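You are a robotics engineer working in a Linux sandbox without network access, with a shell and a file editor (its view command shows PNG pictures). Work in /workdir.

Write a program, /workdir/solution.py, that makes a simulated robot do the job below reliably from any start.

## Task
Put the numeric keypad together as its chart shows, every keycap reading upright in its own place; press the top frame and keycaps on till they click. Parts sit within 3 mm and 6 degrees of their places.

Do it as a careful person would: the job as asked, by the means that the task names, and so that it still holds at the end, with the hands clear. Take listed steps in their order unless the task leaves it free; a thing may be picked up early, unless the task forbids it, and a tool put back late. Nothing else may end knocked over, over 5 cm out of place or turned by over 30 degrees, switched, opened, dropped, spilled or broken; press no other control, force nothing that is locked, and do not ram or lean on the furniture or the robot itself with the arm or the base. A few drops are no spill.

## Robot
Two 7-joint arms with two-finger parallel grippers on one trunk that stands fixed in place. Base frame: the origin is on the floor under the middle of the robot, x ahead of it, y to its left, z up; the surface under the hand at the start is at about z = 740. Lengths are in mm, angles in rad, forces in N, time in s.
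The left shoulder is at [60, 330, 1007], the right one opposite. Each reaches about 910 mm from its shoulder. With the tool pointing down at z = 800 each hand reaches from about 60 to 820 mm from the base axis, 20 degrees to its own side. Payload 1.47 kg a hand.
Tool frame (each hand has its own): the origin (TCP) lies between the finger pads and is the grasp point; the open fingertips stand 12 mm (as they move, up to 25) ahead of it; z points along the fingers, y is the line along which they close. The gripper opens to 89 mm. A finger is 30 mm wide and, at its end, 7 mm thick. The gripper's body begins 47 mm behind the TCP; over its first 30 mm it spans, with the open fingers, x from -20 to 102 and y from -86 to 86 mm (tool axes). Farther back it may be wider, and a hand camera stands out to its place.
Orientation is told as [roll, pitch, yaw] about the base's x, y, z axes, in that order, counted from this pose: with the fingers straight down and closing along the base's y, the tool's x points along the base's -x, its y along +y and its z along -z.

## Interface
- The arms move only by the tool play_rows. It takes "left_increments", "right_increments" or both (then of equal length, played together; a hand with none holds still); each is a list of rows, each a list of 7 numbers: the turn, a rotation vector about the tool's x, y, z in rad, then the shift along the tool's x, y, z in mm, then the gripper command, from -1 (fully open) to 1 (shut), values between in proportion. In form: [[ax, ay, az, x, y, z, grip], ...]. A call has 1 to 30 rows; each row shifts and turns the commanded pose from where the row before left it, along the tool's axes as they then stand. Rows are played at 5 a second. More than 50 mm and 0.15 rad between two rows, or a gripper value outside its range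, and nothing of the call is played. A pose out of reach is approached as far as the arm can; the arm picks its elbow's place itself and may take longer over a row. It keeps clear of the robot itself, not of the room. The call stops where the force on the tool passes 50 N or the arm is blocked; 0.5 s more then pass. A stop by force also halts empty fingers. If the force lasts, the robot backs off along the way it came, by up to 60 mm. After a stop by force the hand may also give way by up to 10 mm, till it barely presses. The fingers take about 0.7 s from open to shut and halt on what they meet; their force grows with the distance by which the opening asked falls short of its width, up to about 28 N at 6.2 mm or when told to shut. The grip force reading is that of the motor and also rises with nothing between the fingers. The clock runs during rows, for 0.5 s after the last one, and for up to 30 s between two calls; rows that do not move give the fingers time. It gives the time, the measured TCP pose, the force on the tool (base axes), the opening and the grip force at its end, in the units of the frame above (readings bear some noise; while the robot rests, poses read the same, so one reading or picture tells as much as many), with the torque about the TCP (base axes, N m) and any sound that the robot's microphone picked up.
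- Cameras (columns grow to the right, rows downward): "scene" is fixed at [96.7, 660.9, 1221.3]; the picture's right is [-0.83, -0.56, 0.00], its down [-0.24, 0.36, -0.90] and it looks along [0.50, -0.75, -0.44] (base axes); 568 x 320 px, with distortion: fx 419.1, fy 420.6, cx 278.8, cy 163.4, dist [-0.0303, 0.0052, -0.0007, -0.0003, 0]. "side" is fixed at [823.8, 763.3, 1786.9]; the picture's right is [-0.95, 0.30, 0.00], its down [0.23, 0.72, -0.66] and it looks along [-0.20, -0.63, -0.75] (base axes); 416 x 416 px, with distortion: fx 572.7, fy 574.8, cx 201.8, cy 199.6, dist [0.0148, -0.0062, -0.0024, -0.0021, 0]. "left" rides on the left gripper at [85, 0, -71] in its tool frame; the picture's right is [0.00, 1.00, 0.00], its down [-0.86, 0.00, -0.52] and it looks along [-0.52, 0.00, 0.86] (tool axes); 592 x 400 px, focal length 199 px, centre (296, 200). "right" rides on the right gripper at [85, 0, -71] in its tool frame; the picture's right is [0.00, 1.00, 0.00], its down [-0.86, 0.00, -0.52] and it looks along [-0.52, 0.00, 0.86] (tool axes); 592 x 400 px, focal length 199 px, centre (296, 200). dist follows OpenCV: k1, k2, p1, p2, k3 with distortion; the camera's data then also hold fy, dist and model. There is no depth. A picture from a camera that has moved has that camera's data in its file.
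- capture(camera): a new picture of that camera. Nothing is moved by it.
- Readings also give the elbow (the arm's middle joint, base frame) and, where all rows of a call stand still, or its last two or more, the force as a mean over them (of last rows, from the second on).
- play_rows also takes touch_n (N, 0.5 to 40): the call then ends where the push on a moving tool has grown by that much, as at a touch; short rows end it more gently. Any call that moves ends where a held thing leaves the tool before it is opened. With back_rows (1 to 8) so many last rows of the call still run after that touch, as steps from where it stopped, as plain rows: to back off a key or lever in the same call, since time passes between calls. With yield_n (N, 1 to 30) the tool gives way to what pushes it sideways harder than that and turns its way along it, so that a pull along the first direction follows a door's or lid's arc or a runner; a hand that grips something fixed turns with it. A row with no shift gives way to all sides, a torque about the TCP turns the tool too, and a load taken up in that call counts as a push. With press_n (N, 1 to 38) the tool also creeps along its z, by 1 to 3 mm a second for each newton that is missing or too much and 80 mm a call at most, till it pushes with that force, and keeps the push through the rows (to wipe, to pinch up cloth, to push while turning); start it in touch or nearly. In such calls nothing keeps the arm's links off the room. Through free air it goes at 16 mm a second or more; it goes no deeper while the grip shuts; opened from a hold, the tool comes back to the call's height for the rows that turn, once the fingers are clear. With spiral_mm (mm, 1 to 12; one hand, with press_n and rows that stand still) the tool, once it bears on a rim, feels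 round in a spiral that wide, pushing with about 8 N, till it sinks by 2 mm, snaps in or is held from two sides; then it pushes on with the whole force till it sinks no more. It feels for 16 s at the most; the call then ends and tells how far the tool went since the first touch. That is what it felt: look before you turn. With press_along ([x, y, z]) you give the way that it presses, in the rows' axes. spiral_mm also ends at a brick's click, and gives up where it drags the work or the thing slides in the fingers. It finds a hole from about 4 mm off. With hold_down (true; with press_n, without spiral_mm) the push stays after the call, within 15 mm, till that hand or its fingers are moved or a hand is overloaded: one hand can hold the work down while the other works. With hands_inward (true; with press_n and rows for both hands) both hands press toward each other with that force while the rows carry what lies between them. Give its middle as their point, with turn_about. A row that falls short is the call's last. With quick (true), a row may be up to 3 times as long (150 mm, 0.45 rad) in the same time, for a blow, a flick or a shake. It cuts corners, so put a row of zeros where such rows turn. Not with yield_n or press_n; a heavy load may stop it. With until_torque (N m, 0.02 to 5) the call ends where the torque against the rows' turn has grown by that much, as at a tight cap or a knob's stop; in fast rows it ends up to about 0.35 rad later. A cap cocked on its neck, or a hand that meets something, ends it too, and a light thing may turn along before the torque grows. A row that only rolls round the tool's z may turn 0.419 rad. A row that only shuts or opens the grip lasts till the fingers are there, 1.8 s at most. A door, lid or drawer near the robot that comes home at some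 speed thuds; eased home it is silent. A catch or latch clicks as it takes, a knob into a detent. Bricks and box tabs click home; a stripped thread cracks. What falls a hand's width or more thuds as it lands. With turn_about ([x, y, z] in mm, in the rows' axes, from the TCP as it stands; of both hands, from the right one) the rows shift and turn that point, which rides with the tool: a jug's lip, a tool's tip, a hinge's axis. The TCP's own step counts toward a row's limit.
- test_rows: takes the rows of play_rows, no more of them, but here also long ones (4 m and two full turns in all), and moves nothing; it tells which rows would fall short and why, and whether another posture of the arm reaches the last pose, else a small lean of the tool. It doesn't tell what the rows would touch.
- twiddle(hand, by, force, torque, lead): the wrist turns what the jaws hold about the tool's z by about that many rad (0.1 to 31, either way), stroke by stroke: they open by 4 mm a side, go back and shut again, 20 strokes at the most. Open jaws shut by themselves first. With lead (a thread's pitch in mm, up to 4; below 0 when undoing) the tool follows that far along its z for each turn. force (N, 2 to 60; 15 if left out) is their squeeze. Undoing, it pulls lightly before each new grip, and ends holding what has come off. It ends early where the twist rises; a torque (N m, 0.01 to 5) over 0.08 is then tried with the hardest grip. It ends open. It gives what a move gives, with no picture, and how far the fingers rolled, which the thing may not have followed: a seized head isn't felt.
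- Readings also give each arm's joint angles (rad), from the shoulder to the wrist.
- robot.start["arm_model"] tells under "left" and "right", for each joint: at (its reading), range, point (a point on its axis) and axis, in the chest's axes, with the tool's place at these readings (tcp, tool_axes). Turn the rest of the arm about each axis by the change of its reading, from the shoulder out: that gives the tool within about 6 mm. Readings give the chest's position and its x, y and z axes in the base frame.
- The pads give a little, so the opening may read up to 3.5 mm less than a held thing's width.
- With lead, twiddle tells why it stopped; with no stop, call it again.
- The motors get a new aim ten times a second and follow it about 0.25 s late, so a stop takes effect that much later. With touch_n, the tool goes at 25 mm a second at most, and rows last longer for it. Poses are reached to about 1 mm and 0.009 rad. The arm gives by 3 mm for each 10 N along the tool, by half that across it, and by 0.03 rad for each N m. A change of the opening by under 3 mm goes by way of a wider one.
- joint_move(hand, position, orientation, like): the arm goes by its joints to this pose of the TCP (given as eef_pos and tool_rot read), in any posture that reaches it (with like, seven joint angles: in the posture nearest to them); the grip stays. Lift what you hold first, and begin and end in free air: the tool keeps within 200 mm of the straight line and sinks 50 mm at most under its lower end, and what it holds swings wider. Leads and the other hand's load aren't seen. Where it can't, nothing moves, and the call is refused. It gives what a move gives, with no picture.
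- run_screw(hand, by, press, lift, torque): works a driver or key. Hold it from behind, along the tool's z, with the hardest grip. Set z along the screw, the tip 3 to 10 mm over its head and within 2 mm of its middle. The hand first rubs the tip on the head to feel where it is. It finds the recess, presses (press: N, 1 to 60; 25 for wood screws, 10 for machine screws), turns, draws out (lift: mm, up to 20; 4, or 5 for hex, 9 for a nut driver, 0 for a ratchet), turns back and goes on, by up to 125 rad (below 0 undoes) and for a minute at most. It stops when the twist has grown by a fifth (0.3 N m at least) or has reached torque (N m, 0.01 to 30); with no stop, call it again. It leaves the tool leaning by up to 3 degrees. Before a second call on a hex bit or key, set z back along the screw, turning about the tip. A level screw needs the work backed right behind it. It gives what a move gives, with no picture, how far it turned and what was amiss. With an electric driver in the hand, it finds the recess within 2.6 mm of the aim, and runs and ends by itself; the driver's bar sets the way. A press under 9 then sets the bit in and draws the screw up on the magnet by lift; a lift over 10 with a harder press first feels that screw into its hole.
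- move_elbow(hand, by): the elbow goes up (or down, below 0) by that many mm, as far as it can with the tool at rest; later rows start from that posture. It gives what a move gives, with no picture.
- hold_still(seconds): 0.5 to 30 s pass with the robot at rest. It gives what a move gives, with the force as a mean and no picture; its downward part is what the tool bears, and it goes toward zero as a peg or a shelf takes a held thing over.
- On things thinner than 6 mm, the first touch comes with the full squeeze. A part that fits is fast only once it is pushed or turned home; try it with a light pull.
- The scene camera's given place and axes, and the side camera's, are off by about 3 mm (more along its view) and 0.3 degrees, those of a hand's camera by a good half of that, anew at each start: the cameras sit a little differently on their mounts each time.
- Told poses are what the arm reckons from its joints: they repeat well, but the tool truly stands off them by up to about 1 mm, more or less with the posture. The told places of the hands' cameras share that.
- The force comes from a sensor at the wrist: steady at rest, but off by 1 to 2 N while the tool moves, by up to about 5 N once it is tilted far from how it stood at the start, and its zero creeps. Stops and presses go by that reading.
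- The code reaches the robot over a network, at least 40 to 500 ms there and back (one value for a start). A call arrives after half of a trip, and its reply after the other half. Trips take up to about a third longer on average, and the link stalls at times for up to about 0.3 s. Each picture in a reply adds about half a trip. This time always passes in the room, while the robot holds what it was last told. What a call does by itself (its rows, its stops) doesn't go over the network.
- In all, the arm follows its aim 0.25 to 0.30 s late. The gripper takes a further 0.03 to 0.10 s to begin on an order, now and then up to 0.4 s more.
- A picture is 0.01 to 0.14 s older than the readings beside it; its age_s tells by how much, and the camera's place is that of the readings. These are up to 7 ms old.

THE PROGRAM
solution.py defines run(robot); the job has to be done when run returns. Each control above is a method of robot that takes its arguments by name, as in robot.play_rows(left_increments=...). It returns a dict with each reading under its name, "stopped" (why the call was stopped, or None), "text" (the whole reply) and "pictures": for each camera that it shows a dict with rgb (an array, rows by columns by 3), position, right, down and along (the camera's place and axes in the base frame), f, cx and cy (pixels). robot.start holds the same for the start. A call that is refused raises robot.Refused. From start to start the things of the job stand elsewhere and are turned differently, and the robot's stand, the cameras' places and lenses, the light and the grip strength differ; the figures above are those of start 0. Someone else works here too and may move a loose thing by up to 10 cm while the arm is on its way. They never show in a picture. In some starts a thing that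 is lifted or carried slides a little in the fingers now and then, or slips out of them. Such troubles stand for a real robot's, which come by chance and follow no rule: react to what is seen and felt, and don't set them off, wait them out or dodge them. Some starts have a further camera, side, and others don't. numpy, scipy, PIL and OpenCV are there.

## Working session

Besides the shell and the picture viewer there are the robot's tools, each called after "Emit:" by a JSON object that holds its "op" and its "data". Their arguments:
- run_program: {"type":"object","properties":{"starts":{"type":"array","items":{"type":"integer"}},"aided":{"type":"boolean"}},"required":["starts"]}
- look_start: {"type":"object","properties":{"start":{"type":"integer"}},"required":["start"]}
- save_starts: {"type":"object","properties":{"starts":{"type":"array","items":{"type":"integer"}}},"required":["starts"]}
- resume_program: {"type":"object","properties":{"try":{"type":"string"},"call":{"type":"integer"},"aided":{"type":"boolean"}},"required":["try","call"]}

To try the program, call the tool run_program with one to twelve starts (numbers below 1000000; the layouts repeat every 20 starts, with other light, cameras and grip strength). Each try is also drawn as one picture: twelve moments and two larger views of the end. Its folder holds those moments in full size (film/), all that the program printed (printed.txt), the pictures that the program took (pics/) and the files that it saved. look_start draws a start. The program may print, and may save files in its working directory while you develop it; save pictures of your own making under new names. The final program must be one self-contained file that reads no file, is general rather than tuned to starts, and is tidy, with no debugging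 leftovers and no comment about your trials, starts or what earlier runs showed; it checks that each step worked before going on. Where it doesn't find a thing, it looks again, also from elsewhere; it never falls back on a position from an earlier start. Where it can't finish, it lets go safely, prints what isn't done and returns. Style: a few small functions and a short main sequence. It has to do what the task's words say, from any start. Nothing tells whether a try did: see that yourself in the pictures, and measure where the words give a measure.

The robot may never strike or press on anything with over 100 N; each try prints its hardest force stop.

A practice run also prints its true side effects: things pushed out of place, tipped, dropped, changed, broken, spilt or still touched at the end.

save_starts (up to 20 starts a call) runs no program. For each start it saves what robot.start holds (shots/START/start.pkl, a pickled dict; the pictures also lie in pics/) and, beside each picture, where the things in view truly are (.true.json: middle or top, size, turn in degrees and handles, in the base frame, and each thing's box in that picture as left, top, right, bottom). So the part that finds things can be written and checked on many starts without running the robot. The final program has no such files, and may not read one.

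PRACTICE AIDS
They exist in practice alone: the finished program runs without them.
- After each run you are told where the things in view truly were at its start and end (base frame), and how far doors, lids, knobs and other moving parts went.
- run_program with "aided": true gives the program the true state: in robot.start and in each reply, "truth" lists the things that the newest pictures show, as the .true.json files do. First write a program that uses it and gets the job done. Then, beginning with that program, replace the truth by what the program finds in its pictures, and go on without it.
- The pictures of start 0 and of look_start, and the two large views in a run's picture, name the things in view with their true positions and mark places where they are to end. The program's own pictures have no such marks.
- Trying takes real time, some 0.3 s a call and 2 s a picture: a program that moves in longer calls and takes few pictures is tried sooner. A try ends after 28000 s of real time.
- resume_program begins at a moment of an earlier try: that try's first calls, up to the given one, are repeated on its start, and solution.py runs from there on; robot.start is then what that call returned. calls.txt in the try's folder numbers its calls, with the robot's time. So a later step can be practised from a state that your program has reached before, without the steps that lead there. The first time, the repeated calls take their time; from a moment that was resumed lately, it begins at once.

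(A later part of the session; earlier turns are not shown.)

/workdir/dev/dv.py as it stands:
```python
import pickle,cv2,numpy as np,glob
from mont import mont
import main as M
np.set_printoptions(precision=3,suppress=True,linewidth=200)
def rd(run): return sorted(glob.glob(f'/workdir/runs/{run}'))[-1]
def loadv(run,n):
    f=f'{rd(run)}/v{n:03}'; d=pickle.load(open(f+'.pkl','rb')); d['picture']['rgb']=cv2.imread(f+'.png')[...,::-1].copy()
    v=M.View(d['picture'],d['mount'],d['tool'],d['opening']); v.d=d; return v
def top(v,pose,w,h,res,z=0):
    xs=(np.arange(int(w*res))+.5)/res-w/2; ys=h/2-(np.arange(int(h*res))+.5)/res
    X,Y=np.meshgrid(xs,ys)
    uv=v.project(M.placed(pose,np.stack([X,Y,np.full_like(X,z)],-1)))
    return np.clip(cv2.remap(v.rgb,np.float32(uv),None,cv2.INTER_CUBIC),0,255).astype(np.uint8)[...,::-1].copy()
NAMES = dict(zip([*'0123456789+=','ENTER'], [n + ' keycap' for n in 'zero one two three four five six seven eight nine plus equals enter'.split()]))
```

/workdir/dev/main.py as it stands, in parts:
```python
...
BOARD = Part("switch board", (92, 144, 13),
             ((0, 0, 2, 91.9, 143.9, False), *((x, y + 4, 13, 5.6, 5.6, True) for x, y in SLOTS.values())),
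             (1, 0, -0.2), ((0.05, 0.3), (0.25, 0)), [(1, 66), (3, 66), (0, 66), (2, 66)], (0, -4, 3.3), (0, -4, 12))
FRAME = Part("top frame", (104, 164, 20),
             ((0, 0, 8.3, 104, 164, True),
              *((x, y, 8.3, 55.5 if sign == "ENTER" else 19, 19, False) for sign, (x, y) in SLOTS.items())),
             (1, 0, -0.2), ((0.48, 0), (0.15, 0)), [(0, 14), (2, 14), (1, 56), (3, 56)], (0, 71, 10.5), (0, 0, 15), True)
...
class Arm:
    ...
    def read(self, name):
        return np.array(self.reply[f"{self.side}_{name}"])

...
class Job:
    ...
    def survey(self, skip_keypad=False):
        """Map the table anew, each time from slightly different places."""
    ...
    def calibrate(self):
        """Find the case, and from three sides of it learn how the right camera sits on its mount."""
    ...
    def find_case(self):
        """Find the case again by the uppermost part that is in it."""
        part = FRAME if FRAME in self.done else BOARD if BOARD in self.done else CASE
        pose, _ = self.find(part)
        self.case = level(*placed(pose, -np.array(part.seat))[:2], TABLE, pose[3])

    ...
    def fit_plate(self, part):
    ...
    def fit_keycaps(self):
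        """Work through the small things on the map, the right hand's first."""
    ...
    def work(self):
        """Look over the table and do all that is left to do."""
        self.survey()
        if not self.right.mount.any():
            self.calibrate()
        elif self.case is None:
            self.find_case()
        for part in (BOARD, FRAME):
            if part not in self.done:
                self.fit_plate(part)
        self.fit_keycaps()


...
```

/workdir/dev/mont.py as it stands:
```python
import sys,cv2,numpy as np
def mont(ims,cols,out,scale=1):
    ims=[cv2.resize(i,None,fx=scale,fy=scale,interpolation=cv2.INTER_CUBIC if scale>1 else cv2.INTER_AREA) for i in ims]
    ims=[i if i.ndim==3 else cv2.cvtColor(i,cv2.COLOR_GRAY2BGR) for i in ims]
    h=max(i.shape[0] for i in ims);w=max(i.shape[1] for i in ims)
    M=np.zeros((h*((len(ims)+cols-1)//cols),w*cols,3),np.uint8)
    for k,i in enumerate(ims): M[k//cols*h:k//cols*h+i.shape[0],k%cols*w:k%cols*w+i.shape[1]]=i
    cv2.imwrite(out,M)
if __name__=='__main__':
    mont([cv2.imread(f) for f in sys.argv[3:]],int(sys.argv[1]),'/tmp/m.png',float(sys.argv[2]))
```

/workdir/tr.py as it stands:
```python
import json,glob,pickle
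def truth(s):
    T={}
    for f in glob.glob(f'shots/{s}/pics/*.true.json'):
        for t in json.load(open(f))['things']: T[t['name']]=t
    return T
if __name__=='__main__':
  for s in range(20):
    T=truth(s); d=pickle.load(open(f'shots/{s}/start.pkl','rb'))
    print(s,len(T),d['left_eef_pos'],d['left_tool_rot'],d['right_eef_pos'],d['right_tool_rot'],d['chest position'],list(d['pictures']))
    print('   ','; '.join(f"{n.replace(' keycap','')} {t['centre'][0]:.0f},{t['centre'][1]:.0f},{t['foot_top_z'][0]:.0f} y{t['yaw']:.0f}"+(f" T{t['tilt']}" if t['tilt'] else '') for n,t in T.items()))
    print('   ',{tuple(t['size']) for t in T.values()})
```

```bash
cd /workdir/dev; sed -n 296,405p main.py
```

```text
class TableMap:
    """The table from above in cells of 2 mm: what lies on it, and where the chart and walls stand."""
    CELLS = lattice(np.arange(200, 940, 2.0), np.arange(-860, 440, 2.0), TABLE)

    def __init__(self, views):
        layers = []
        for view in views:
            rays = self.CELLS - view.origin
            seen = (view.sample(view.clear, self.CELLS) > 0.99) & (np.linalg.norm(rays, axis=2) < -2 * rays[..., 2])
            layers.append(np.where(seen[..., None], view.sample(view.tints, self.CELLS), 9))
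        tints = np.min(layers, axis=0)
        self.busy, self.seen = tints.max(2) > 0.1, tints[..., 0] < 9
        self.tints = np.float32(np.where(self.seen[..., None], tints, 0))
        self.tall = ndimage.grey_opening(self.busy, 100, mode="nearest")
        self.gap = 2 * (ndimage.distance_transform_edt(~self.tall) - ndimage.distance_transform_edt(self.tall))

    def clearance(self, points):
        """How far the nearest of these points is from the chart and the walls."""
        cells = (points - self.CELLS[0, 0]) / 2
        cells[:, 0] -= CHART_SLOPE * cells[:, 2]
        return ndimage.map_coordinates(self.gap, cells.T[:2], order=1, mode="nearest").min()

    def rough_pose(self, part):
        """Where the colours of the case, board or frame match best."""
        around, trials = lattice(np.arange(-104, 105, 2), np.arange(-104, 105, 2), 0), []
        for yaw in np.radians(np.arange(0, 360, 5)):
            own = placed(level(0, 0, 0, -yaw), around)[..., :2]
            template = np.zeros(own.shape, np.float32)
            for index, (x, y, _, width, length, _) in enumerate(part.faces):
                template[(abs(own - [x, y]) < [width / 2, length / 2]).all(2)] = part.tints[index > 0]
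            inside = np.float32((abs(own) < np.array(part.size[:2]) / 2 + 10).all(2))
            misfit = (template ** 2).sum() + cv2.filter2D((self.tints ** 2).sum(2) + np.float32(self.tall), -1, inside)
            misfit -= 2 * sum(cv2.filter2D(self.tints[..., i], -1, template[..., i]) for i in (0, 1))
            trials.append((level(*self.CELLS.reshape(-1, 3)[misfit.argmin()], yaw), -misfit.min()))
        return best(trials)[0]

    def small_things(self):
        """The middles of all patches of about a keycap's size."""
        things = self.busy & self.seen
        labels, count = ndimage.label(ndimage.grey_opening(things & ~ndimage.grey_opening(things, 17), 5))
        return [self.CELLS[labels == label].mean(0) for label in range(1, count + 1) if (labels == label).sum() < 500]

    def claim_spot(self, part, near, sides):
        """A free spot for the part within easy reach of the given arms; it then counts as taken."""
        radius = np.hypot(*part.size[:2]) / 2
        merit = np.minimum(2 * ndimage.distance_transform_edt(~self.busy), radius + 35)
        merit -= 0.02 * np.linalg.norm(self.CELLS - near[:3], axis=2)
        for side in sides:
            distance = np.linalg.norm((self.CELLS - SHOULDER[side])[..., :2], axis=2)
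            merit[(abs(distance - 500) > 150) | (self.CELLS[..., 0] < 250 + radius) | (self.gap < 140)] = -np.inf
        spot = self.CELLS.reshape(-1, 3)[merit.argmax()]
        self.busy |= np.linalg.norm(self.CELLS - spot, axis=2) < radius
        return spot


# ---------------------------------------------------------------- moving

class Arm:
    """One arm. `aim` is its commanded pose, with the yaw counted on along the wrist's range."""

    def __init__(self, robot, side):
        self.robot, self.side, self.reply = robot, side, robot.start
        self.mount, self.grip, self.clicked = np.zeros(6), -1.0, False
        self.outward = 1 if side == "left" else -1
        self.aim = level(*self.read("eef_pos"))
        self.aim[3] = self.bearing(self.aim) + np.pi + self.outward * self.read("joint angles")[6]
        self.aim = self.pose()

    def read(self, name):
        return np.array(self.reply[f"{self.side}_{name}"])

    def pose(self):
        roll, pitch, yaw = self.read("tool_rot")
        return np.r_[self.read("eef_pos"), self.aim[3] + wrap(yaw - self.aim[3]), pitch, roll]

    def bearing(self, pose):
        x, y, _ = pose[:3] - SHOULDER[self.side]
        return np.arctan2(y, x)

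    def wound(self, pose):
        """The same pose, with its yaw in the one turn that the wrist has."""
        return np.r_[pose[:3], self.bearing(pose) + (pose[3] - self.bearing(pose)) % (2 * np.pi), pose[4:]]

    def strain(self, pose, table, opening=30):
        """0 for an easy pose, more near the limits of the arm or the room, infinite beyond them."""
        x, y, z = rotation(pose).inv().apply(SHOULDER[self.side] - pose[:3])
        spare = 645 - np.hypot(np.hypot(x, y) - 76, z - 247)
        gap = table.clearance(placed(pose, hand_outline(opening)))
        if spare < 0 or gap < 3:
            return np.inf
        twist = abs(wrap(pose[3] - self.bearing(pose)))
        return 10 * sum(max(0, 1 - value / easy) for value, easy in ((spare, 15), (gap, 25), (twist, 0.5)))

    def play(self, rows, **options):
        self.reply = self.robot.play_rows(**{f"{self.side}_increments": rows}, **options)
        self.clicked |= any(sound in str(self.reply.get("heard")) for sound in ("snap", "click"))
        return self.reply["stopped"]

    def move(self, goal, step=40.0, **options):
        """Go straight to a pose; give the reason if the move was stopped."""
        change = goal - self.aim
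        count = int(max(np.linalg.norm(change[:3]) / step, np.linalg.norm(change[3:]) / 0.14)) + 1
        path, rows = np.linspace(self.aim, goal, count + 1), []
        for here, there in zip(path, path[1:]):
            back = rotation(here).inv()
            turn, shift = (back * rotation(there)).as_rotvec(), back.apply((there - here)[:3])
            rows.append(np.r_[DOWN @ turn, DOWN @ shift, self.grip].tolist())
        for first in range(0, count, 20):
            self.aim = path[min(first + 20, count)]
```

```bash
cd /workdir; python3 tr.py | cut -c1-520 | awk 'NR%3==2'
```

```text
    keypad case 572,-60,740 y-90; switch board 554,-229,740 y-114; top frame 659,-402,740 y108; seven 478,57,740 y-103; eight 677,76,740 y-29; nine 505,244,740 y69; four 546,148,740 y-2; five 614,185,740 y-23; six 717,7,740 y-80; one 549,76,740 y-32; two 571,35,740 y-84; three 399,190,740 y-178; zero 663,143,740 y-79; plus 445,-28,740 y2; equals 747,163,740 y-53; enter 690,-161,740 y-153
    keypad case 532,-147,740 y-177; switch board 589,-306,740 y-88; top frame 542,-503,740 y-123; seven 647,-112,740 y-143; eight 526,105,740 y36; nine 678,-28,740 y-11; four 610,101,740 y-27; five 657,87,740 y-146; six 425,129,740 y-15; one 379,-127,740 y38; two 685,38,740 y107; three 446,-275,740 y-5; zero 646,172,740 y6; plus 497,194,740 y22; equals 704,136,740 y74; enter 584,-19,740 y-32
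    keypad case 572,-160,740 y-90; switch board 476,-284,740 y-101; top frame 650,-355,740 y-14; seven 401,-122,740 y-36; eight 690,-99,740 y-79; nine 731,49,740 y-2; four 642,-72,740 y160; five 671,60,740 y-22; six 432,-82,740 y-124; one 604,225,740 y93; two 572,97,740 y-35; three 629,178,740 y143; zero 432,71,740 y-100; plus 524,-45,740 y-159; equals 618,50,740 y-23; enter 581,0,740 y-150
    keypad case 591,-272,740 y-99; switch board 390,-432,740 y-174; top frame 599,-588,740 y151; seven 492,-25,740 y135; eight 571,-68,740 y131; nine 573,-166,740 y-99; four 462,-121,740 y23; five 583,-115,740 y15; six 647,-180,740 y47; one 797,29,740 y-44; two 648,-124,740 y161; three 432,-57,740 y69; zero 547,129,740 y132; plus 708,117,740 y77; equals 609,23,740 y-129; enter 629,-25,740 y-160
    keypad case 411,-314,740 y83; switch board 667,-405,740 y119; top frame 638,-587,740 y61; seven 753,-166,740 y-176; eight 563,52,740 y140; nine 493,-52,740 y44; four 688,103,740 y-75; five 663,-186,740 y-117; six 712,-168,740 y66; one 475,-212,740 y13; two 608,-135,740 y-5; three 737,-266,740 y158; zero 819,21,740 y37; plus 474,-124,740 y-107; equals 554,-165,740 y-142; enter 675,-57,740 y151
    keypad case 407,-160,740 y16; switch board 648,-240,740 y-161; top frame 538,-548,740 y-20; seven 302,-23,740 y-60; eight 537,-193,740 y-16; nine 562,-22,740 y-145; four 526,-421,740 y-54; five 510,-46,740 y1; six 522,77,740 y175; one 730,-42,740 y-32; two 684,-37,740 y1; three 404,111,740 y179; zero 598,41,740 y43; plus 555,-127,740 y-18; equals 528,-312,740 y40; enter 650,139,740 y-175
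    keypad case 657,-144,740 y-76; switch board 491,-293,740 y-89; top frame 577,-507,740 y36; seven 394,168,740 y155; eight 545,242,740 y162; nine 734,34,740 y-110; four 649,24,740 y6; five 526,-133,740 y-126; six 484,-74,740 y-93; one 634,-47,740 y-104; two 378,-108,740 y-46; three 513,36,740 y-27; zero 438,-102,740 y28; plus 831,136,740 y75; equals 598,164,740 y-122; enter 657,88,740 y-168
    keypad case 553,-128,740 y178; switch board 477,-314,740 y-116; top frame 424,-510,740 y-36; seven 676,-110,740 y-57; eight 452,-102,740 y-71; nine 540,249,740 y171; four 660,16,740 y42; five 599,13,740 y43; six 577,94,740 y-50; one 620,67,740 y-167; two 466,-23,740 y109; three 442,142,740 y-96; zero 674,67,740 y122; plus 695,198,740 y121; equals 660,-298,740 y16; enter 444,198,740 y7
    keypad case 551,-225,740 y-91; switch board 559,-414,740 y75; top frame 564,-598,740 y102; seven 340,-194,740 y130; eight 463,122,740 y-144; nine 648,-48,740 y-132; four 682,-306,740 y-48; five 579,-78,740 y-144; six 393,18,740 y-109; one 505,-87,740 y171; two 705,-38,740 y13; three 678,132,740 y-98; zero 440,-88,740 y-135; plus 654,-94,740 y6; equals 564,65,740 y-66; enter 708,29,740 y-33
    keypad case 698,-133,740 y8; switch board 514,-287,740 y-84; top frame 593,-472,740 y171; seven 421,66,740 y-45; eight 657,134,740 y118; nine 518,94,740 y-154; four 496,-181,740 y-168; five 403,107,740 y31; six 639,-4,740 y137; one 708,212,740 y-88; two 733,66,740 y90; three 561,-86,740 y72; zero 571,-176,740 y-24; plus 676,52,740 y-175; equals 632,49,740 y-129; enter 539,16,740 y22
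    keypad case 566,-191,740 y-90; switch board 509,-326,740 y90; top frame 583,-516,740 y-142; seven 587,162,740 y-61; eight 402,-206,740 y97; nine 631,-109,740 y49; four 589,-44,740 y146; five 556,45,740 y145; six 729,-279,740 y-162; one 581,99,740 y-21; two 693,-75,740 y109; three 345,50,740 y-123; zero 421,-114,740 y-82; plus 460,-88,740 y132; equals 716,8,740 y132; enter 738,124,740 y-162
    keypad case 572,-210,740 y-90; switch board 595,-376,740 y-116; top frame 534,-537,740 y-100; seven 693,84,740 y-27; eight 688,-61,740 y38; nine 480,28,740 y-113; four 685,-197,740 y90; five 604,-25,740 y22; six 425,-175,740 y-89; one 824,118,740 y-148; two 333,-157,740 y38; three 482,137,740 y130; zero 560,55,740 y-135; plus 582,189,740 y103; equals 707,-132,740 y64; enter 544,-91,740 y12
    keypad case 582,-174,740 y-91; switch board 518,-310,740 y-90; top frame 660,-492,740 y127; seven 656,-55,740 y-42; eight 661,47,740 y44; nine 410,-82,740 y-61; four 588,13,740 y99; five 520,-66,740 y-56; six 378,120,740 y-31; one 596,-71,740 y165; two 716,-141,740 y-56; three 699,-27,740 y-108; zero 758,99,740 y-52; plus 464,17,740 y58; equals 682,-338,740 y-146; enter 635,133,740 y-71
    keypad case 572,-160,740 y-90; switch board 588,-303,740 y88; top frame 402,-464,740 y1; seven 740,188,740 y24; eight 728,-239,740 y-5; nine 577,143,740 y-9; four 554,-23,740 y155; five 449,-46,740 y-40; six 700,-164,740 y21; one 636,-56,740 y7; two 588,29,740 y-69; three 708,44,740 y36; zero 635,134,740 y47; plus 635,0,740 y84; equals 514,230,740 y14; enter 543,51,740 y99
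    keypad case 399,-261,740 y79; switch board 565,-413,740 y-71; top frame 561,-640,740 y-45; seven 526,53,740 y134; eight 675,-123,740 y108; nine 681,-362,740 y129; four 405,-159,740 y174; five 465,108,740 y-52; six 625,-145,740 y52; one 540,-95,740 y52; two 672,-258,740 y90; three 492,-70,740 y-46; zero 714,95,740 y-69; plus 694,-64,740 y179; equals 555,-182,740 y-160; enter 568,-284,740 y57
    keypad case 587,-119,740 y-89; switch board 544,-282,740 y-63; top frame 423,-509,740 y-32; seven 715,-203,740 y177; eight 519,-33,740 y165; nine 559,4,740 y122; four 641,60,740 y-19; five 441,6,740 y-105; six 420,-110,740 y113; one 754,79,740 y24; two 495,170,740 y80; three 697,-98,740 y-16; zero 448,58,740 y116; plus 674,13,740 y170; equals 696,-243,740 y3; enter 708,135,740 y-180
    keypad case 632,-228,740 y71; switch board 688,-420,740 y-19; top frame 495,-489,740 y59; seven 536,225,740 y38; eight 432,-42,740 y46; nine 616,164,740 y85; four 768,154,740 y-168; five 535,61,740 y143; six 519,-70,740 y-165; one 614,28,740 y-116; two 675,-93,740 y-132; three 451,4,740 y-140; zero 564,-57,740 y-121; plus 433,-214,740 y2; equals 337,43,740 y95; enter 397,58,740 y80
    keypad case 638,-37,740 y-65; switch board 600,-231,740 y-60; top frame 685,-442,740 y176; seven 590,246,740 y-10; eight 660,252,740 y-97; nine 396,-9,740 y129; four 444,-97,740 y23; five 594,157,740 y-136; six 357,97,740 y178; one 658,91,740 y-114; two 479,218,740 y116; three 421,35,740 y-111; zero 702,184,740 y142; plus 501,88,740 y17; equals 506,174,740 y-121; enter 419,188,740 y14
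    keypad case 463,-329,740 y11; switch board 647,-394,740 y124; top frame 498,-601,740 y-55; seven 367,-47,740 y-173; eight 621,100,740 y38; nine 634,142,740 y-13; four 631,52,740 y-79; five 478,41,740 y135; six 578,-262,740 y35; one 567,-105,740 y-83; two 635,-28,740 y-59; three 669,-126,740 y142; zero 437,137,740 y4; plus 609,-136,740 y-41; equals 782,49,740 y123; enter 664,-209,740 y-144
    keypad case 584,-157,740 y11; switch board 680,-377,740 y101; top frame 463,-528,740 y-27; seven 790,158,740 y-28; eight 600,177,740 y178; nine 529,193,740 y-83; four 732,-114,740 y-50; five 471,-90,740 y-95; six 589,93,740 y-122; one 372,-49,740 y38; two 637,154,740 y157; three 553,-319,740 y14; zero 730,109,740 y68; plus 447,-222,740 y-100; equals 676,-158,740 y179; enter 680,33,740 y137
```

```bash
cd /workdir/dev; python3 - <<'E'
s=open('main.py').read()
s=s.replace('''        self.tall = ndimage.grey_opening(self.busy, 100, mode="nearest")
''','''        self.tall = ndimage.grey_opening(np.pad(self.busy, 100, "edge"), 100)[100:-100, 100:-100]
''')
s=s.replace('''        self.survey()
        if not self.right.mount.any():
            self.calibrate()
        elif self.case is None:
            self.find_case()
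        for part in (BOARD, FRAME):
            if part not in self.done:
                self.fit_plate(part)
        self.fit_keycaps()
''','''        if self.case is None or FRAME not in self.done:
            self.survey()
        if not self.right.mount.any():
            self.calibrate()
        elif self.case is None:
            self.find_case()
        for part in (BOARD, FRAME):
            if part not in self.done:
                self.fit_plate(part)
        self.survey(skip_keypad=True)
        self.fit_keycaps()
''')
open('main.py','w').write(s)
E
python3 t6.py | tail -16; cat main.py wrap.py > ../solution.py
```

```text
E ENTER [ 0.29  -0.196] -0.15731878974472124 0.9814771595737926 0.26447582244873047
case [ 2. -1.] -180.0 2.839231491088867
switch board [ 0. -1.] 0.0 5.6657257080078125
top frame [ 3. -2.] -0.9999999999999887 8.38340950012207
case [-3. -1.] -0.9999999999999887 2.715878486633301
switch board [1. 2.] 1.0000000000000142 5.494602203369141
top frame [ 0. -3.] 0.0 8.27037763595581
case [-3. -2.] 2.0000000000000027 2.8029119968414307
switch board [-1. -1.] 0.9999999999999887 5.565297603607178
top frame [ 0. -7.] -0.9999999999999887 8.249996423721313
case [ 6. -7.] 2.0000000000000027 2.6981189250946045
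switch board [ 0. -1.] -0.9999999999999378 5.3998119831085205
top frame [ 1. -4.] -0.9999999999999887 8.216294050216675
(array([572.353, -60.273, 737.344,   4.708,   0.002,  -0.002]), np.float64(0.9559748427672956)) 0.3683493137359619
(array([ 554.025, -228.755,  740.517,   -2.002,    0.002,    0.003]), np.float64(0.9)) 0.20575714111328125
(array([ 658.71 , -401.941,  740.089,    1.875,   -0.001,   -0.003]), np.float64(0.9278350515463918)) 0.35900115966796875
```

View /tmp/m.png

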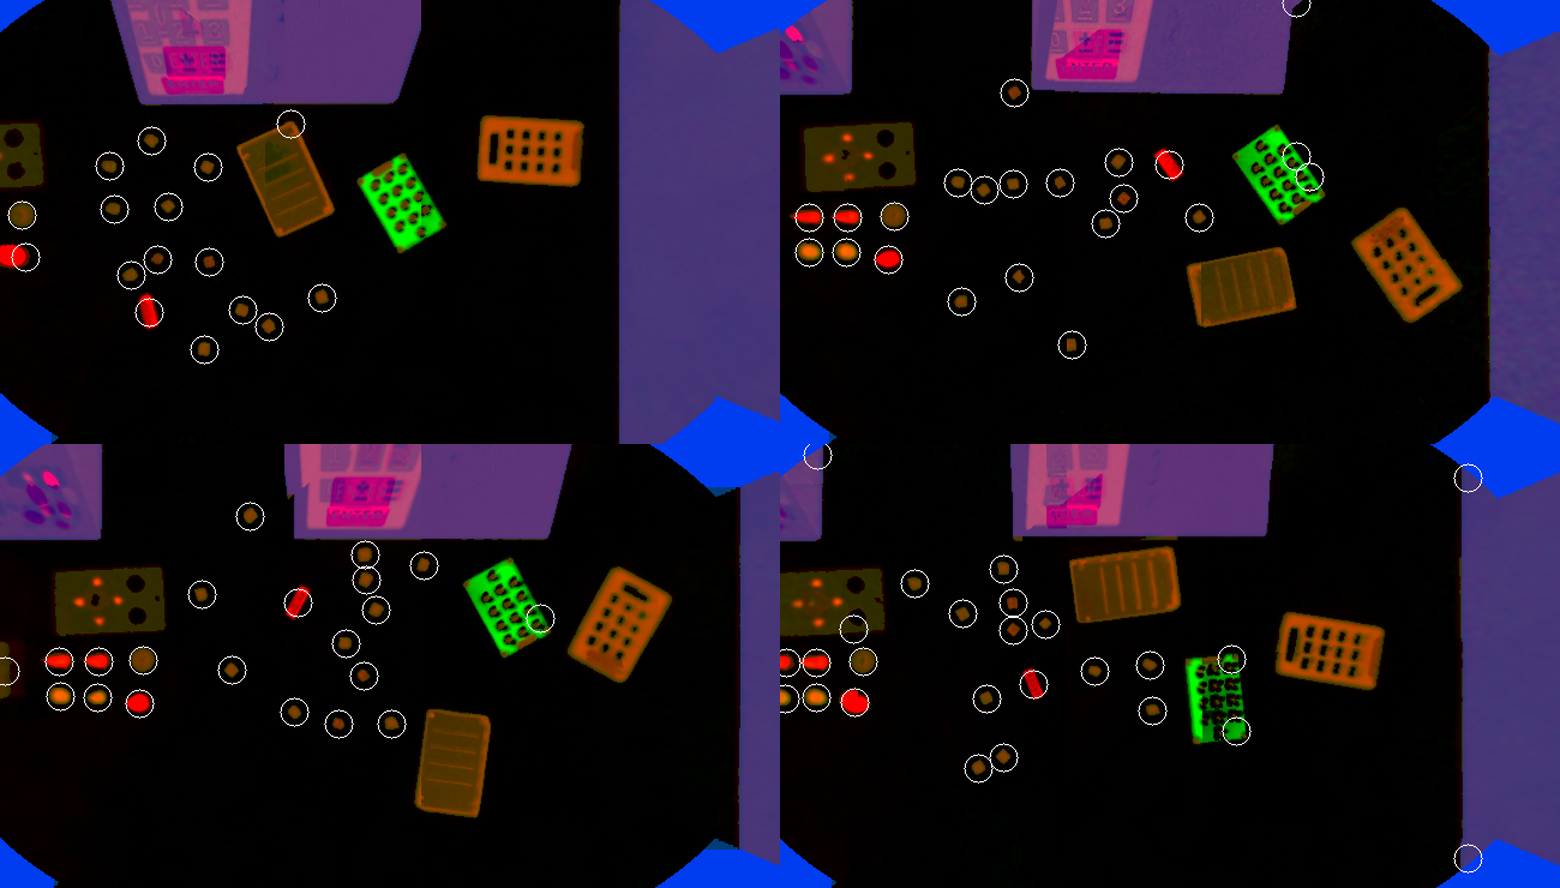

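Emit:
{"op": "run_program", "data": {"starts": [0], "aided": true}}

```text
start 0: the program ran to its end; ended at 254 s after 159 calls; force stops 0; side effects: none; picture: runs/009_start0/film.png
truly, at the start (base frame, mm): keypad case middle [572.0, -60.0, 749.0], turned -90.0 degrees; switch board middle [554.0, -229.0, 746.0], turned -114.0 degrees; top frame middle [659.0, -402.0, 750.0], turned 108.0 degrees; seven keycap middle [478.0, 57.0, 746.0], turned -103.0 degrees; eight keycap middle [677.0, 76.0, 746.0], turned -29.0 degrees; nine keycap middle [505.0, 244.0, 746.0], turned 69.0 degrees; four keycap middle [546.0, 148.0, 746.0], turned -2.0 degrees; five keycap middle [614.0, 185.0, 746.0], turned -23.0 degrees; six keycap middle [717.0, 7.0, 746.0], turned -80.0 degrees; one keycap middle [549.0, 76.0, 746.0], turned -32.0 degrees; two keycap middle [571.0, 35.0, 746.0], turned -84.0 degrees; three keycap middle [399.0, 190.0, 746.0], turned -178.0 degrees; zero keycap middle [663.0, 143.0, 746.0], turned -79.0 degrees; plus keycap middle [445.0, -28.0, 746.0], turned 2.0 degrees; equals keycap middle [747.0, 163.0, 746.0], turned -53.0 degrees; enter keycap middle [690.0, -161.0, 746.0], turned -153.0 degrees
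truly, at the end (base frame, mm): keypad case middle [572.0, -60.0, 749.0], turned -90.0 degrees; switch board middle [568.0, -60.0, 758.0], turned -90.0 degrees; top frame middle [660.0, -402.0, 750.0], turned 107.0 degrees; seven keycap middle [478.0, 57.0, 746.0], turned -103.0 degrees; eight keycap middle [677.0, 76.0, 746.0], turned -29.0 degrees; nine keycap middle [505.0, 244.0, 746.0], turned 69.0 degrees; four keycap middle [546.0, 148.0, 746.0], turned -2.0 degrees; five keycap middle [614.0, 185.0, 746.0], turned -23.0 degrees; six keycap middle [717.0, 7.0, 746.0], turned -80.0 degrees; one keycap middle [549.0, 76.0, 746.0], turned -32.0 degrees; two keycap middle [571.0, 35.0, 746.0], turned -84.0 degrees; three keycap middle [399.0, 190.0, 746.0], turned -178.0 degrees; zero keycap middle [663.0, 143.0, 746.0], turned -79.0 degrees; plus keycap middle [445.0, -28.0, 746.0], turned 2.0 degrees; equals keycap middle [747.0, 163.0, 746.0], turned -53.0 degrees; enter keycap middle [690.0, -161.0, 746.0], turned -153.0 degrees
[68] setback: top frame did not go home
[89] setback: the switch board is not where it seemed to be
[111] setback: the switch board is not where it seemed to be
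[133] setback: the switch board is not where it seemed to be
[155] setback: the switch board is not where it seemed to be
[159] not done: top frame, 7, 8, 9, 4, 5, 6, 1, 2, 3, 0, +, =, ENTER
```

```bash
cd /workdir/runs/009_start0; cat log.txt; ls; cd /workdir/dev; python3 mont.py 3 1 ../runs/009_start0/v0{08,09,10,11,16,21}.png
```

```text
[16 21s] survey 1 15
[20 28s] locate 5 case (558.0,-64.0,740.0|90.0,0.0,0.0) -> (572.9,-60.1,737.6|-90.3,-0.2,-0.1) 0.94  TRUE [572.0, -60.0, 749.0] -90.0 tilt 0
[23 34s] locate 6 case (558.0,-64.0,740.0|90.0,0.0,0.0) -> (572.0,-60.0,737.5|-90.2,0.1,-0.0) 0.95  TRUE [572.0, -60.0, 749.0] -90.0 tilt 0
[26 39s] locate 7 case (558.0,-64.0,740.0|90.0,0.0,0.0) -> (572.4,-59.8,737.7|-90.3,-0.2,0.1) 0.90  TRUE [572.0, -60.0, 749.0] -90.0 tilt 0
[26 39s] mount [-0.21  0.88 -2.28] [ 0.56 -1.19 -0.71] (572.4,-59.9,740.0|-90.3,0.0,0.0) 0.13
[29 46s] locate 8 switch board (554.0,-230.0,740.0|-115.0,0.0,0.0) -> (554.0,-228.7,740.5|-114.8,-0.2,0.2) 0.96  TRUE [554.0, -229.0, 746.0] -114.0 tilt 0
[36 58s] picked right switch board tool (550.4,-226.9,764.2|155.3,0.0,0.0) op 66.1 27.4  TRUE [554.0, -228.0, 786.0] -115.0 tilt 0
[39 61s]   edges 9 switch board (568.8,-59.6,780.5|-90.1,0.1,-0.1) off [-0.25  0.95 -0.01] [-0.02  0.3  -0.14] 0.86
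[39 61s]   edges 9 case rim (572.1,-59.9,740.0|-90.1,0.0,0.0) off [-0.3   0.06  0.  ] [0.12 0.   0.  ] 1.00
[42 67s]   call right {'touch_n': 4} (564.4,-60.3,776.3|180.0,-0.1,-0.1) F [ 0.8  0.3 -0.3] op 66.1 27.9 touch 
[43 68s]   call right {'touch_n': 6} (564.0,-60.7,776.2|180.0,-0.1,-0.1) F [-0.5  0.   0.7] op 66.1 27.8 touch 
[43 68s] insert switch board True seat (568.1,-59.9,752.0|-90.1,0.0,0.0)  TRUE [568.0, -60.0, 759.0] -90.0 tilt 0
[49 79s] locate 10 top frame (660.0,-406.0,740.0|110.0,0.0,0.0) -> (658.8,-401.7,740.3|107.5,-0.1,-0.0) 0.95  TRUE [659.0, -402.0, 750.0] 108.0 tilt 0
[56 92s] picked right top frame tool (590.7,-423.1,776.7|107.2,0.2,0.0) op 13.9 28.0  TRUE [659.0, -402.0, 790.0] 107.0 tilt 0
[60 100s]   edges 11 top frame (574.4,-58.2,781.5|-89.9,-0.7,0.8) off [1.74 0.98 1.  ] [ 0.21 -0.56  0.51] 0.62
[60 100s]   edges 11 case rim (572.1,-59.6,740.0|-90.3,-0.0,0.0) off [ 0.    0.31 -0.  ] [-0.12 -0.    0.  ] 0.00
[66 113s]   call right {'touch_n': 3} (591.4,-423.0,776.4|107.3,0.3,0.0) F [0.2 0.6 0.2] op 13.9 27.9 touch 
[68 116s] set_down right (590.7,-423.1,776.7|107.2,0.2,0.0)
[68 116s] PRINT setback: top frame did not go home
[72 124s]   call right {} (403.5,-401.6,971.2|-116.2,-0.1,0.3) F [-0.1  0.7  0.4] op 29.9 0.0 stopped in row 20 (right hand): the arm was blocked (forearm on something outside); the commanded pose is now the measured one {'stops so far': 1}
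[73 127s]   call left {} (640.7,230.7,1000.1|90.1,-0.2,-0.1) F [ 0.4  0.3 -0.2] op 88.7 0.0 None {'stops so far': 1}
[74 128s]   call left {} (639.8,230.7,999.7|90.0,-0.1,-0.2) F [-0.2  0.   0.2] op 88.7 0.1 None {'stops so far': 1}
[76 130s]   call left {} (562.3,280.4,999.9|90.0,-0.1,-0.2) F [-0.1  0.3 -0.4] op 88.7 0.0 None {'stops so far': 1}
[77 133s]   call left {} (380.5,400.0,979.9|90.0,-0.1,-0.2) F [0.4 0.1 0. ] op 88.7 0.2 None {'stops so far': 1}
[78 135s]   call right {} (639.2,-420.3,999.5|-89.9,-17.3,-0.1) F [-0.1  0.3  0.1] op 29.9 0.0 None {'stops so far': 1}
[79 137s]   call right {} (639.8,-419.9,999.7|-89.9,-17.3,-0.1) F [-0.1  0.2  0.1] op 29.9 0.2 None {'stops so far': 1}
[81 139s]   call right {} (640.1,-299.4,1000.3|-90.0,-0.2,-0.1) F [-0.2  0.1 -0.1] op 29.9 0.1 None {'stops so far': 1}
[82 140s]   call right {} (640.1,-299.7,1000.2|-89.9,-0.1,-0.1) F [0.1 0.2 0. ] op 29.9 0.0 None {'stops so far': 1}
[84 142s]   call right {} (639.9,-60.1,1000.0|-90.0,-0.1,0.0) F [-0.4  0.4  0.2] op 29.9 0.2 None {'stops so far': 1}
[85 143s]   call right {} (639.7,-59.9,999.8|-89.9,0.0,-0.1) F [0.1 0.2 0.2] op 29.9 0.1 None {'stops so far': 1}
[86 143s] survey 2 16
[87 148s]   call right {} (584.6,-104.9,814.6|-89.9,0.1,0.0) F [-0.2  0.2  0. ] op 29.9 0.3 None {'stops so far': 1}
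[88 149s]   call right {} (584.5,-105.0,814.2|-89.9,0.0,-0.1) F [-0.2  0.2 -0.1] op 29.9 0.0 None {'stops so far': 1}
[89 149s] locate 16 switch board (584.0,-60.0,752.0|0.0,0.0,0.0) -> (589.0,-55.7,749.1|-0.8,5.0,3.8) 0.33  TRUE [568.0, -60.0, 758.0] -90.0 tilt 0
[89 149s] PRINT setback: the switch board is not where it seemed to be
[90 151s]   call right {} (584.5,-105.0,814.2|-89.9,0.0,-0.1) F [ 0.   0.4 -0.2] op 36.0 0.0 None {'stops so far': 1}
[91 152s]   call right {} (584.2,-104.9,815.1|-89.9,0.0,0.0) F [0.1 0.4 0.4] op 36.0 0.1 None {'stops so far': 1}
[92 154s]   call right {} (522.1,-193.5,919.6|-90.0,0.1,0.0) F [-0.3  0.2  0.2] op 36.0 0.1 None {'stops so far': 1}
[93 156s]   call right {} (409.7,-357.4,966.7|-89.8,0.0,0.2) F [-0.1  0.1 -0.2] op 36.0 0.1 stopped in row 7 (right hand): the arm was blocked; the commanded pose is now the measured one {'stops so far': 2}
[94 158s]   call left {} (500.5,231.1,1000.3|90.1,-0.1,-0.2) F [0.3 0.2 0.2] op 88.7 0.1 None {'stops so far': 2}
[95 160s]   call left {} (499.8,229.6,1000.2|90.0,-0.1,-0.2) F [0. 0. 0.] op 88.7 0.0 None {'stops so far': 2}
[97 162s]   call left {} (463.7,280.9,999.7|90.0,0.0,-0.2) F [-0.1  0.   0.1] op 88.7 0.1 None {'stops so far': 2}
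[98 163s]   call left {} (379.7,399.7,979.6|90.0,0.0,-0.3) F [ 0.  -0.2 -0.2] op 88.7 0.1 None {'stops so far': 2}
[99 165s]   call right {} (499.1,-420.1,999.5|-90.1,-17.4,0.2) F [0.1 0.2 0.2] op 36.0 0.0 None {'stops so far': 2}
[100 167s]   call right {} (499.9,-419.8,1000.0|-90.1,-17.4,0.2) F [0.4 0.1 0.4] op 36.0 0.0 None {'stops so far': 2}
[102 168s]   call right {} (500.2,-300.6,1000.1|-90.2,0.0,0.2) F [ 0.2  0.5 -0.2] op 36.0 0.0 None {'stops so far': 2}
[103 169s]   call right {} (499.9,-299.9,1000.2|-90.2,0.0,0.3) F [ 0.   0.  -0.4] op 36.0 0.1 None {'stops so far': 2}
[105 172s]   call right {} (500.2,-60.0,999.5|-90.3,-0.1,0.3) F [0.1 0.4 0.4] op 36.0 0.0 None {'stops so far': 2}
[106 173s]   call right {} (499.9,-59.4,999.6|-90.2,0.0,0.3) F [-0.1  0.3  0.1] op 36.0 0.0 None {'stops so far': 2}
[107 173s] survey 3 17
[108 177s]   call right {} (500.0,-59.5,999.6|-90.2,0.0,0.3) F [ 0.1  0.2 -0.1] op 27.3 0.0 None {'stops so far': 2}
[109 179s]   call right {} (539.6,-104.4,814.1|-90.2,0.0,0.1) F [0.  0.2 0.1] op 27.3 0.1 None {'stops so far': 2}
[110 180s]   call right {} (540.5,-104.6,813.9|-90.2,0.0,0.3) F [0.1 0.3 0.1] op 27.3 0.1 None {'stops so far': 2}
[111 180s] locate 21 switch board (540.0,-60.0,752.0|0.0,0.0,0.0) -> (538.6,-55.7,754.2|-0.5,-0.8,1.0) 0.32  TRUE [568.0, -60.0, 758.0] -90.0 tilt 0
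[111 180s] PRINT setback: the switch board is not where it seemed to be
[112 181s]   call right {} (540.5,-104.6,814.0|-90.2,0.0,0.3) F [ 0.2  0.6 -0.2] op 33.1 0.0 None {'stops so far': 2}
[113 182s]   call right {} (540.4,-104.9,814.9|-90.2,0.0,0.3) F [0.1 0.2 0. ] op 33.1 0.0 None {'stops so far': 2}
[114 185s]   call right {} (492.0,-192.5,919.6|-90.0,-0.1,0.1) F [0.4 0.  0.3] op 33.1 0.0 None {'stops so far': 2}
[115 188s]   call right {} (404.4,-352.9,967.2|-89.6,-0.4,0.6) F [0.2 0.3 0.2] op 33.1 0.0 stopped in row 7 (right hand): the arm was blocked; the commanded pose is now the measured one {'stops so far': 3}
[116 190s]   call left {} (580.0,229.6,1000.6|90.0,-0.2,-0.2) F [ 0.1  0.  -0.6] op 88.7 0.0 None {'stops so far': 3}
[117 192s]   call left {} (580.3,229.0,1000.1|90.0,-0.1,-0.1) F [-0.1 -0.1  0. ] op 88.7 0.0 None {'stops so far': 3}
[119 194s]   call left {} (519.8,280.1,1000.7|90.1,-0.1,-0.3) F [ 0.2  0.  -0.1] op 88.7 0.1 None {'stops so far': 3}
[120 195s]   call left {} (380.6,398.8,980.3|90.0,-0.1,-0.2) F [ 0.4 -0.5 -0.3] op 88.7 0.0 None {'stops so far': 3}
[121 198s]   call right {} (579.2,-422.0,1000.2|-89.9,-17.4,0.0) F [0.4 0.3 0.3] op 33.1 0.1 None {'stops so far': 3}
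[122 200s]   call right {} (579.9,-421.6,999.8|-89.9,-17.4,-0.1) F [0.3 0.  0. ] op 33.1 0.1 None {'stops so far': 3}
[124 201s]   call right {} (580.0,-301.4,1000.1|-89.9,-0.3,0.1) F [ 0.3 -0.3 -0.2] op 33.1 0.1 None {'stops so far': 3}
[125 202s]   call right {} (580.0,-301.3,1000.1|-89.9,-0.3,0.1) F [ 0.1  0.  -0.1] op 33.1 0.0 None {'stops so far': 3}
[127 206s]   call right {} (580.2,-61.9,999.9|-90.0,0.1,-0.1) F [ 0.1  0.3 -0.2] op 33.1 0.1 None {'stops so far': 3}
[128 207s]   call right {} (579.4,-61.1,1000.0|-90.0,0.0,-0.1) F [-0.3  0.2 -0.1] op 33.1 0.1 None {'stops so far': 3}
[129 207s] survey 4 15
[130 212s]   call right {} (579.5,-61.1,1000.0|-90.0,0.1,-0.1) F [-0.2  0.2 -0.1] op 27.3 0.0 None {'stops so far': 3}
[131 214s]   call right {} (588.6,-107.6,814.3|-90.0,0.1,-0.1) F [0.2 0.5 0. ] op 27.3 0.1 None {'stops so far': 3}
[132 214s]   call right {} (587.6,-108.5,813.7|-90.0,0.1,-0.1) F [0.3 0.3 0. ] op 27.3 0.1 None {'stops so far': 3}
[133 214s] locate 26 switch board (588.0,-62.0,752.0|0.0,0.0,0.0) -> (588.8,-56.4,748.1|-0.3,6.8,0.3) 0.40  TRUE [568.0, -60.0, 758.0] -90.0 tilt 0
[133 214s] PRINT setback: the switch board is not where it seemed to be
[134 216s]   call right {} (587.7,-108.4,813.7|-90.0,0.1,-0.1) F [0.2 0.1 0. ] op 33.1 0.0 None {'stops so far': 3}
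[135 217s]   call right {} (587.6,-108.4,814.9|-90.0,0.1,-0.1) F [0.2 0.3 0. ] op 33.1 0.1 None {'stops so far': 3}
[136 219s]   call right {} (525.6,-194.5,920.4|-90.0,0.1,-0.1) F [ 0.   0.4 -0.4] op 33.1 0.0 None {'stops so far': 3}
[137 221s]   call right {} (403.2,-365.7,969.6|-89.7,-0.1,0.1) F [ 0.   0.  -0.2] op 33.1 0.1 stopped in row 7 (right hand): the arm was blocked; the commanded pose is now the measured one {'stops so far': 4}
[138 224s]   call left {} (640.1,228.6,1000.4|90.0,-0.2,0.0) F [-0.3 -0.1 -0.3] op 88.7 0.0 None {'stops so far': 4}
[139 225s]   call left {} (640.1,229.0,1000.9|90.0,-0.1,-0.2) F [ 0.2 -0.1 -0.3] op 88.7 0.2 None {'stops so far': 4}
[141 227s]   call left {} (562.3,280.0,1000.9|90.1,-0.1,-0.3) F [ 0.  -0.2 -0.2] op 88.7 0.0 None {'stops so far': 4}
[142 229s]   call left {} (380.7,398.5,981.1|90.0,-0.1,-0.3) F [ 0.  -0.2 -0.1] op 88.7 0.1 None {'stops so far': 4}
[143 232s]   call right {} (639.3,-422.2,1001.4|-90.1,-17.1,0.4) F [0.4 0.1 0.3] op 33.1 0.1 None {'stops so far': 4}
[144 232s]   call right {} (639.3,-422.0,1001.1|-90.0,-17.1,0.3) F [ 0.4  0.3 -0.3] op 33.1 0.1 None {'stops so far': 4}
[146 234s]   call right {} (639.3,-302.7,1000.9|-90.1,-0.1,0.2) F [ 0.1 -0.5  0. ] op 33.1 0.1 None {'stops so far': 4}
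[147 235s]   call right {} (638.8,-301.8,1001.4|-90.1,0.1,0.1) F [ 0.1  0.5 -0.2] op 33.1 0.0 None {'stops so far': 4}
[149 238s]   call right {} (640.4,-62.1,1001.6|-90.1,0.0,0.1) F [ 0.3  0.5 -0.2] op 33.1 0.2 None {'stops so far': 4}
[150 240s]   call right {} (639.9,-61.2,1001.4|-90.1,0.0,0.1) F [0.2 0.4 0.1] op 33.1 0.1 None {'stops so far': 4}
[151 240s] survey 5 16
[152 245s]   call right {} (639.9,-61.2,1001.5|-90.1,0.0,0.1) F [0.2 0.2 0. ] op 27.3 0.1 None {'stops so far': 4}
[153 246s]   call right {} (586.7,-105.5,815.5|-90.1,0.1,0.2) F [ 0.4  0.5 -0.1] op 27.3 0.1 None {'stops so far': 4}
[154 247s]   call right {} (586.6,-105.8,815.1|-90.1,0.0,0.1) F [0.3 0.2 0. ] op 27.3 0.0 None {'stops so far': 4}
[155 247s] locate 31 switch board (586.0,-60.0,752.0|0.0,0.0,0.0) -> (589.0,-55.4,749.5|-0.5,6.8,4.2) 0.35  TRUE [568.0, -60.0, 758.0] -90.0 tilt 0
[155 247s] PRINT setback: the switch board is not where it seemed to be
[156 249s]   call right {} (586.6,-105.8,815.1|-90.1,0.0,0.1) F [0.4 0.  0.1] op 33.1 0.1 None {'stops so far': 4}
[157 250s]   call right {} (586.5,-105.9,816.1|-90.1,0.0,0.1) F [0.2 0.1 0.1] op 33.1 0.0 None {'stops so far': 4}
[158 252s]   call right {} (524.6,-194.6,920.0|-90.1,0.0,0.1) F [0.4 0.2 0.1] op 33.1 0.1 None {'stops so far': 4}
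[159 254s]   call right {} (423.8,-336.2,961.2|-89.7,0.0,0.4) F [ 0.1  0.3 -0.4] op 33.1 0.0 stopped in row 7 (right hand): the arm was blocked (forearm on something outside); the commanded pose is now the measured one {'stops so far': 5}
[159 254s] PRINT not done: top frame, 7, 8, 9, 4, 5, 6, 1, 2, 3, 0, +, =, ENTER
[159 254s] real 159.57546162605286 cpu 25.942422281 pics 31
calls.txt
film
film.png
fits.pkl
log.txt
map1.png
map2.png
map3.png
map4.png
map5.png
pics
printed.txt
solution.py
v001.pkl
v001.png
v002.pkl
v002.png
v003.pkl
v003.png
v004.pkl
v004.png
v005.pkl
v005.png
v006.pkl
v006.png
v007.pkl
v007.png
v008.pkl
v008.png
v009.pkl
v009.png
v010.pkl
v010.png
v011.pkl
v011.png
v012.pkl
v012.png
v013.pkl
v013.png
v014.pkl
v014.png
v015.pkl
v015.png
v016.pkl
v016.png
v017.pkl
v017.png
v018.pkl
v018.png
v019.pkl
v019.png
v020.pkl
v020.png
v021.pkl
v021.png
v022.pkl
v022.png
v023.pkl
v023.png
v024.pkl
v024.png
v025.pkl
v025.png
v026.pkl
v026.png
v027.pkl
v027.png
v028.pkl
v028.png
v029.pkl
v029.png
v030.pkl
v030.png
v031.pkl
v031.png
```

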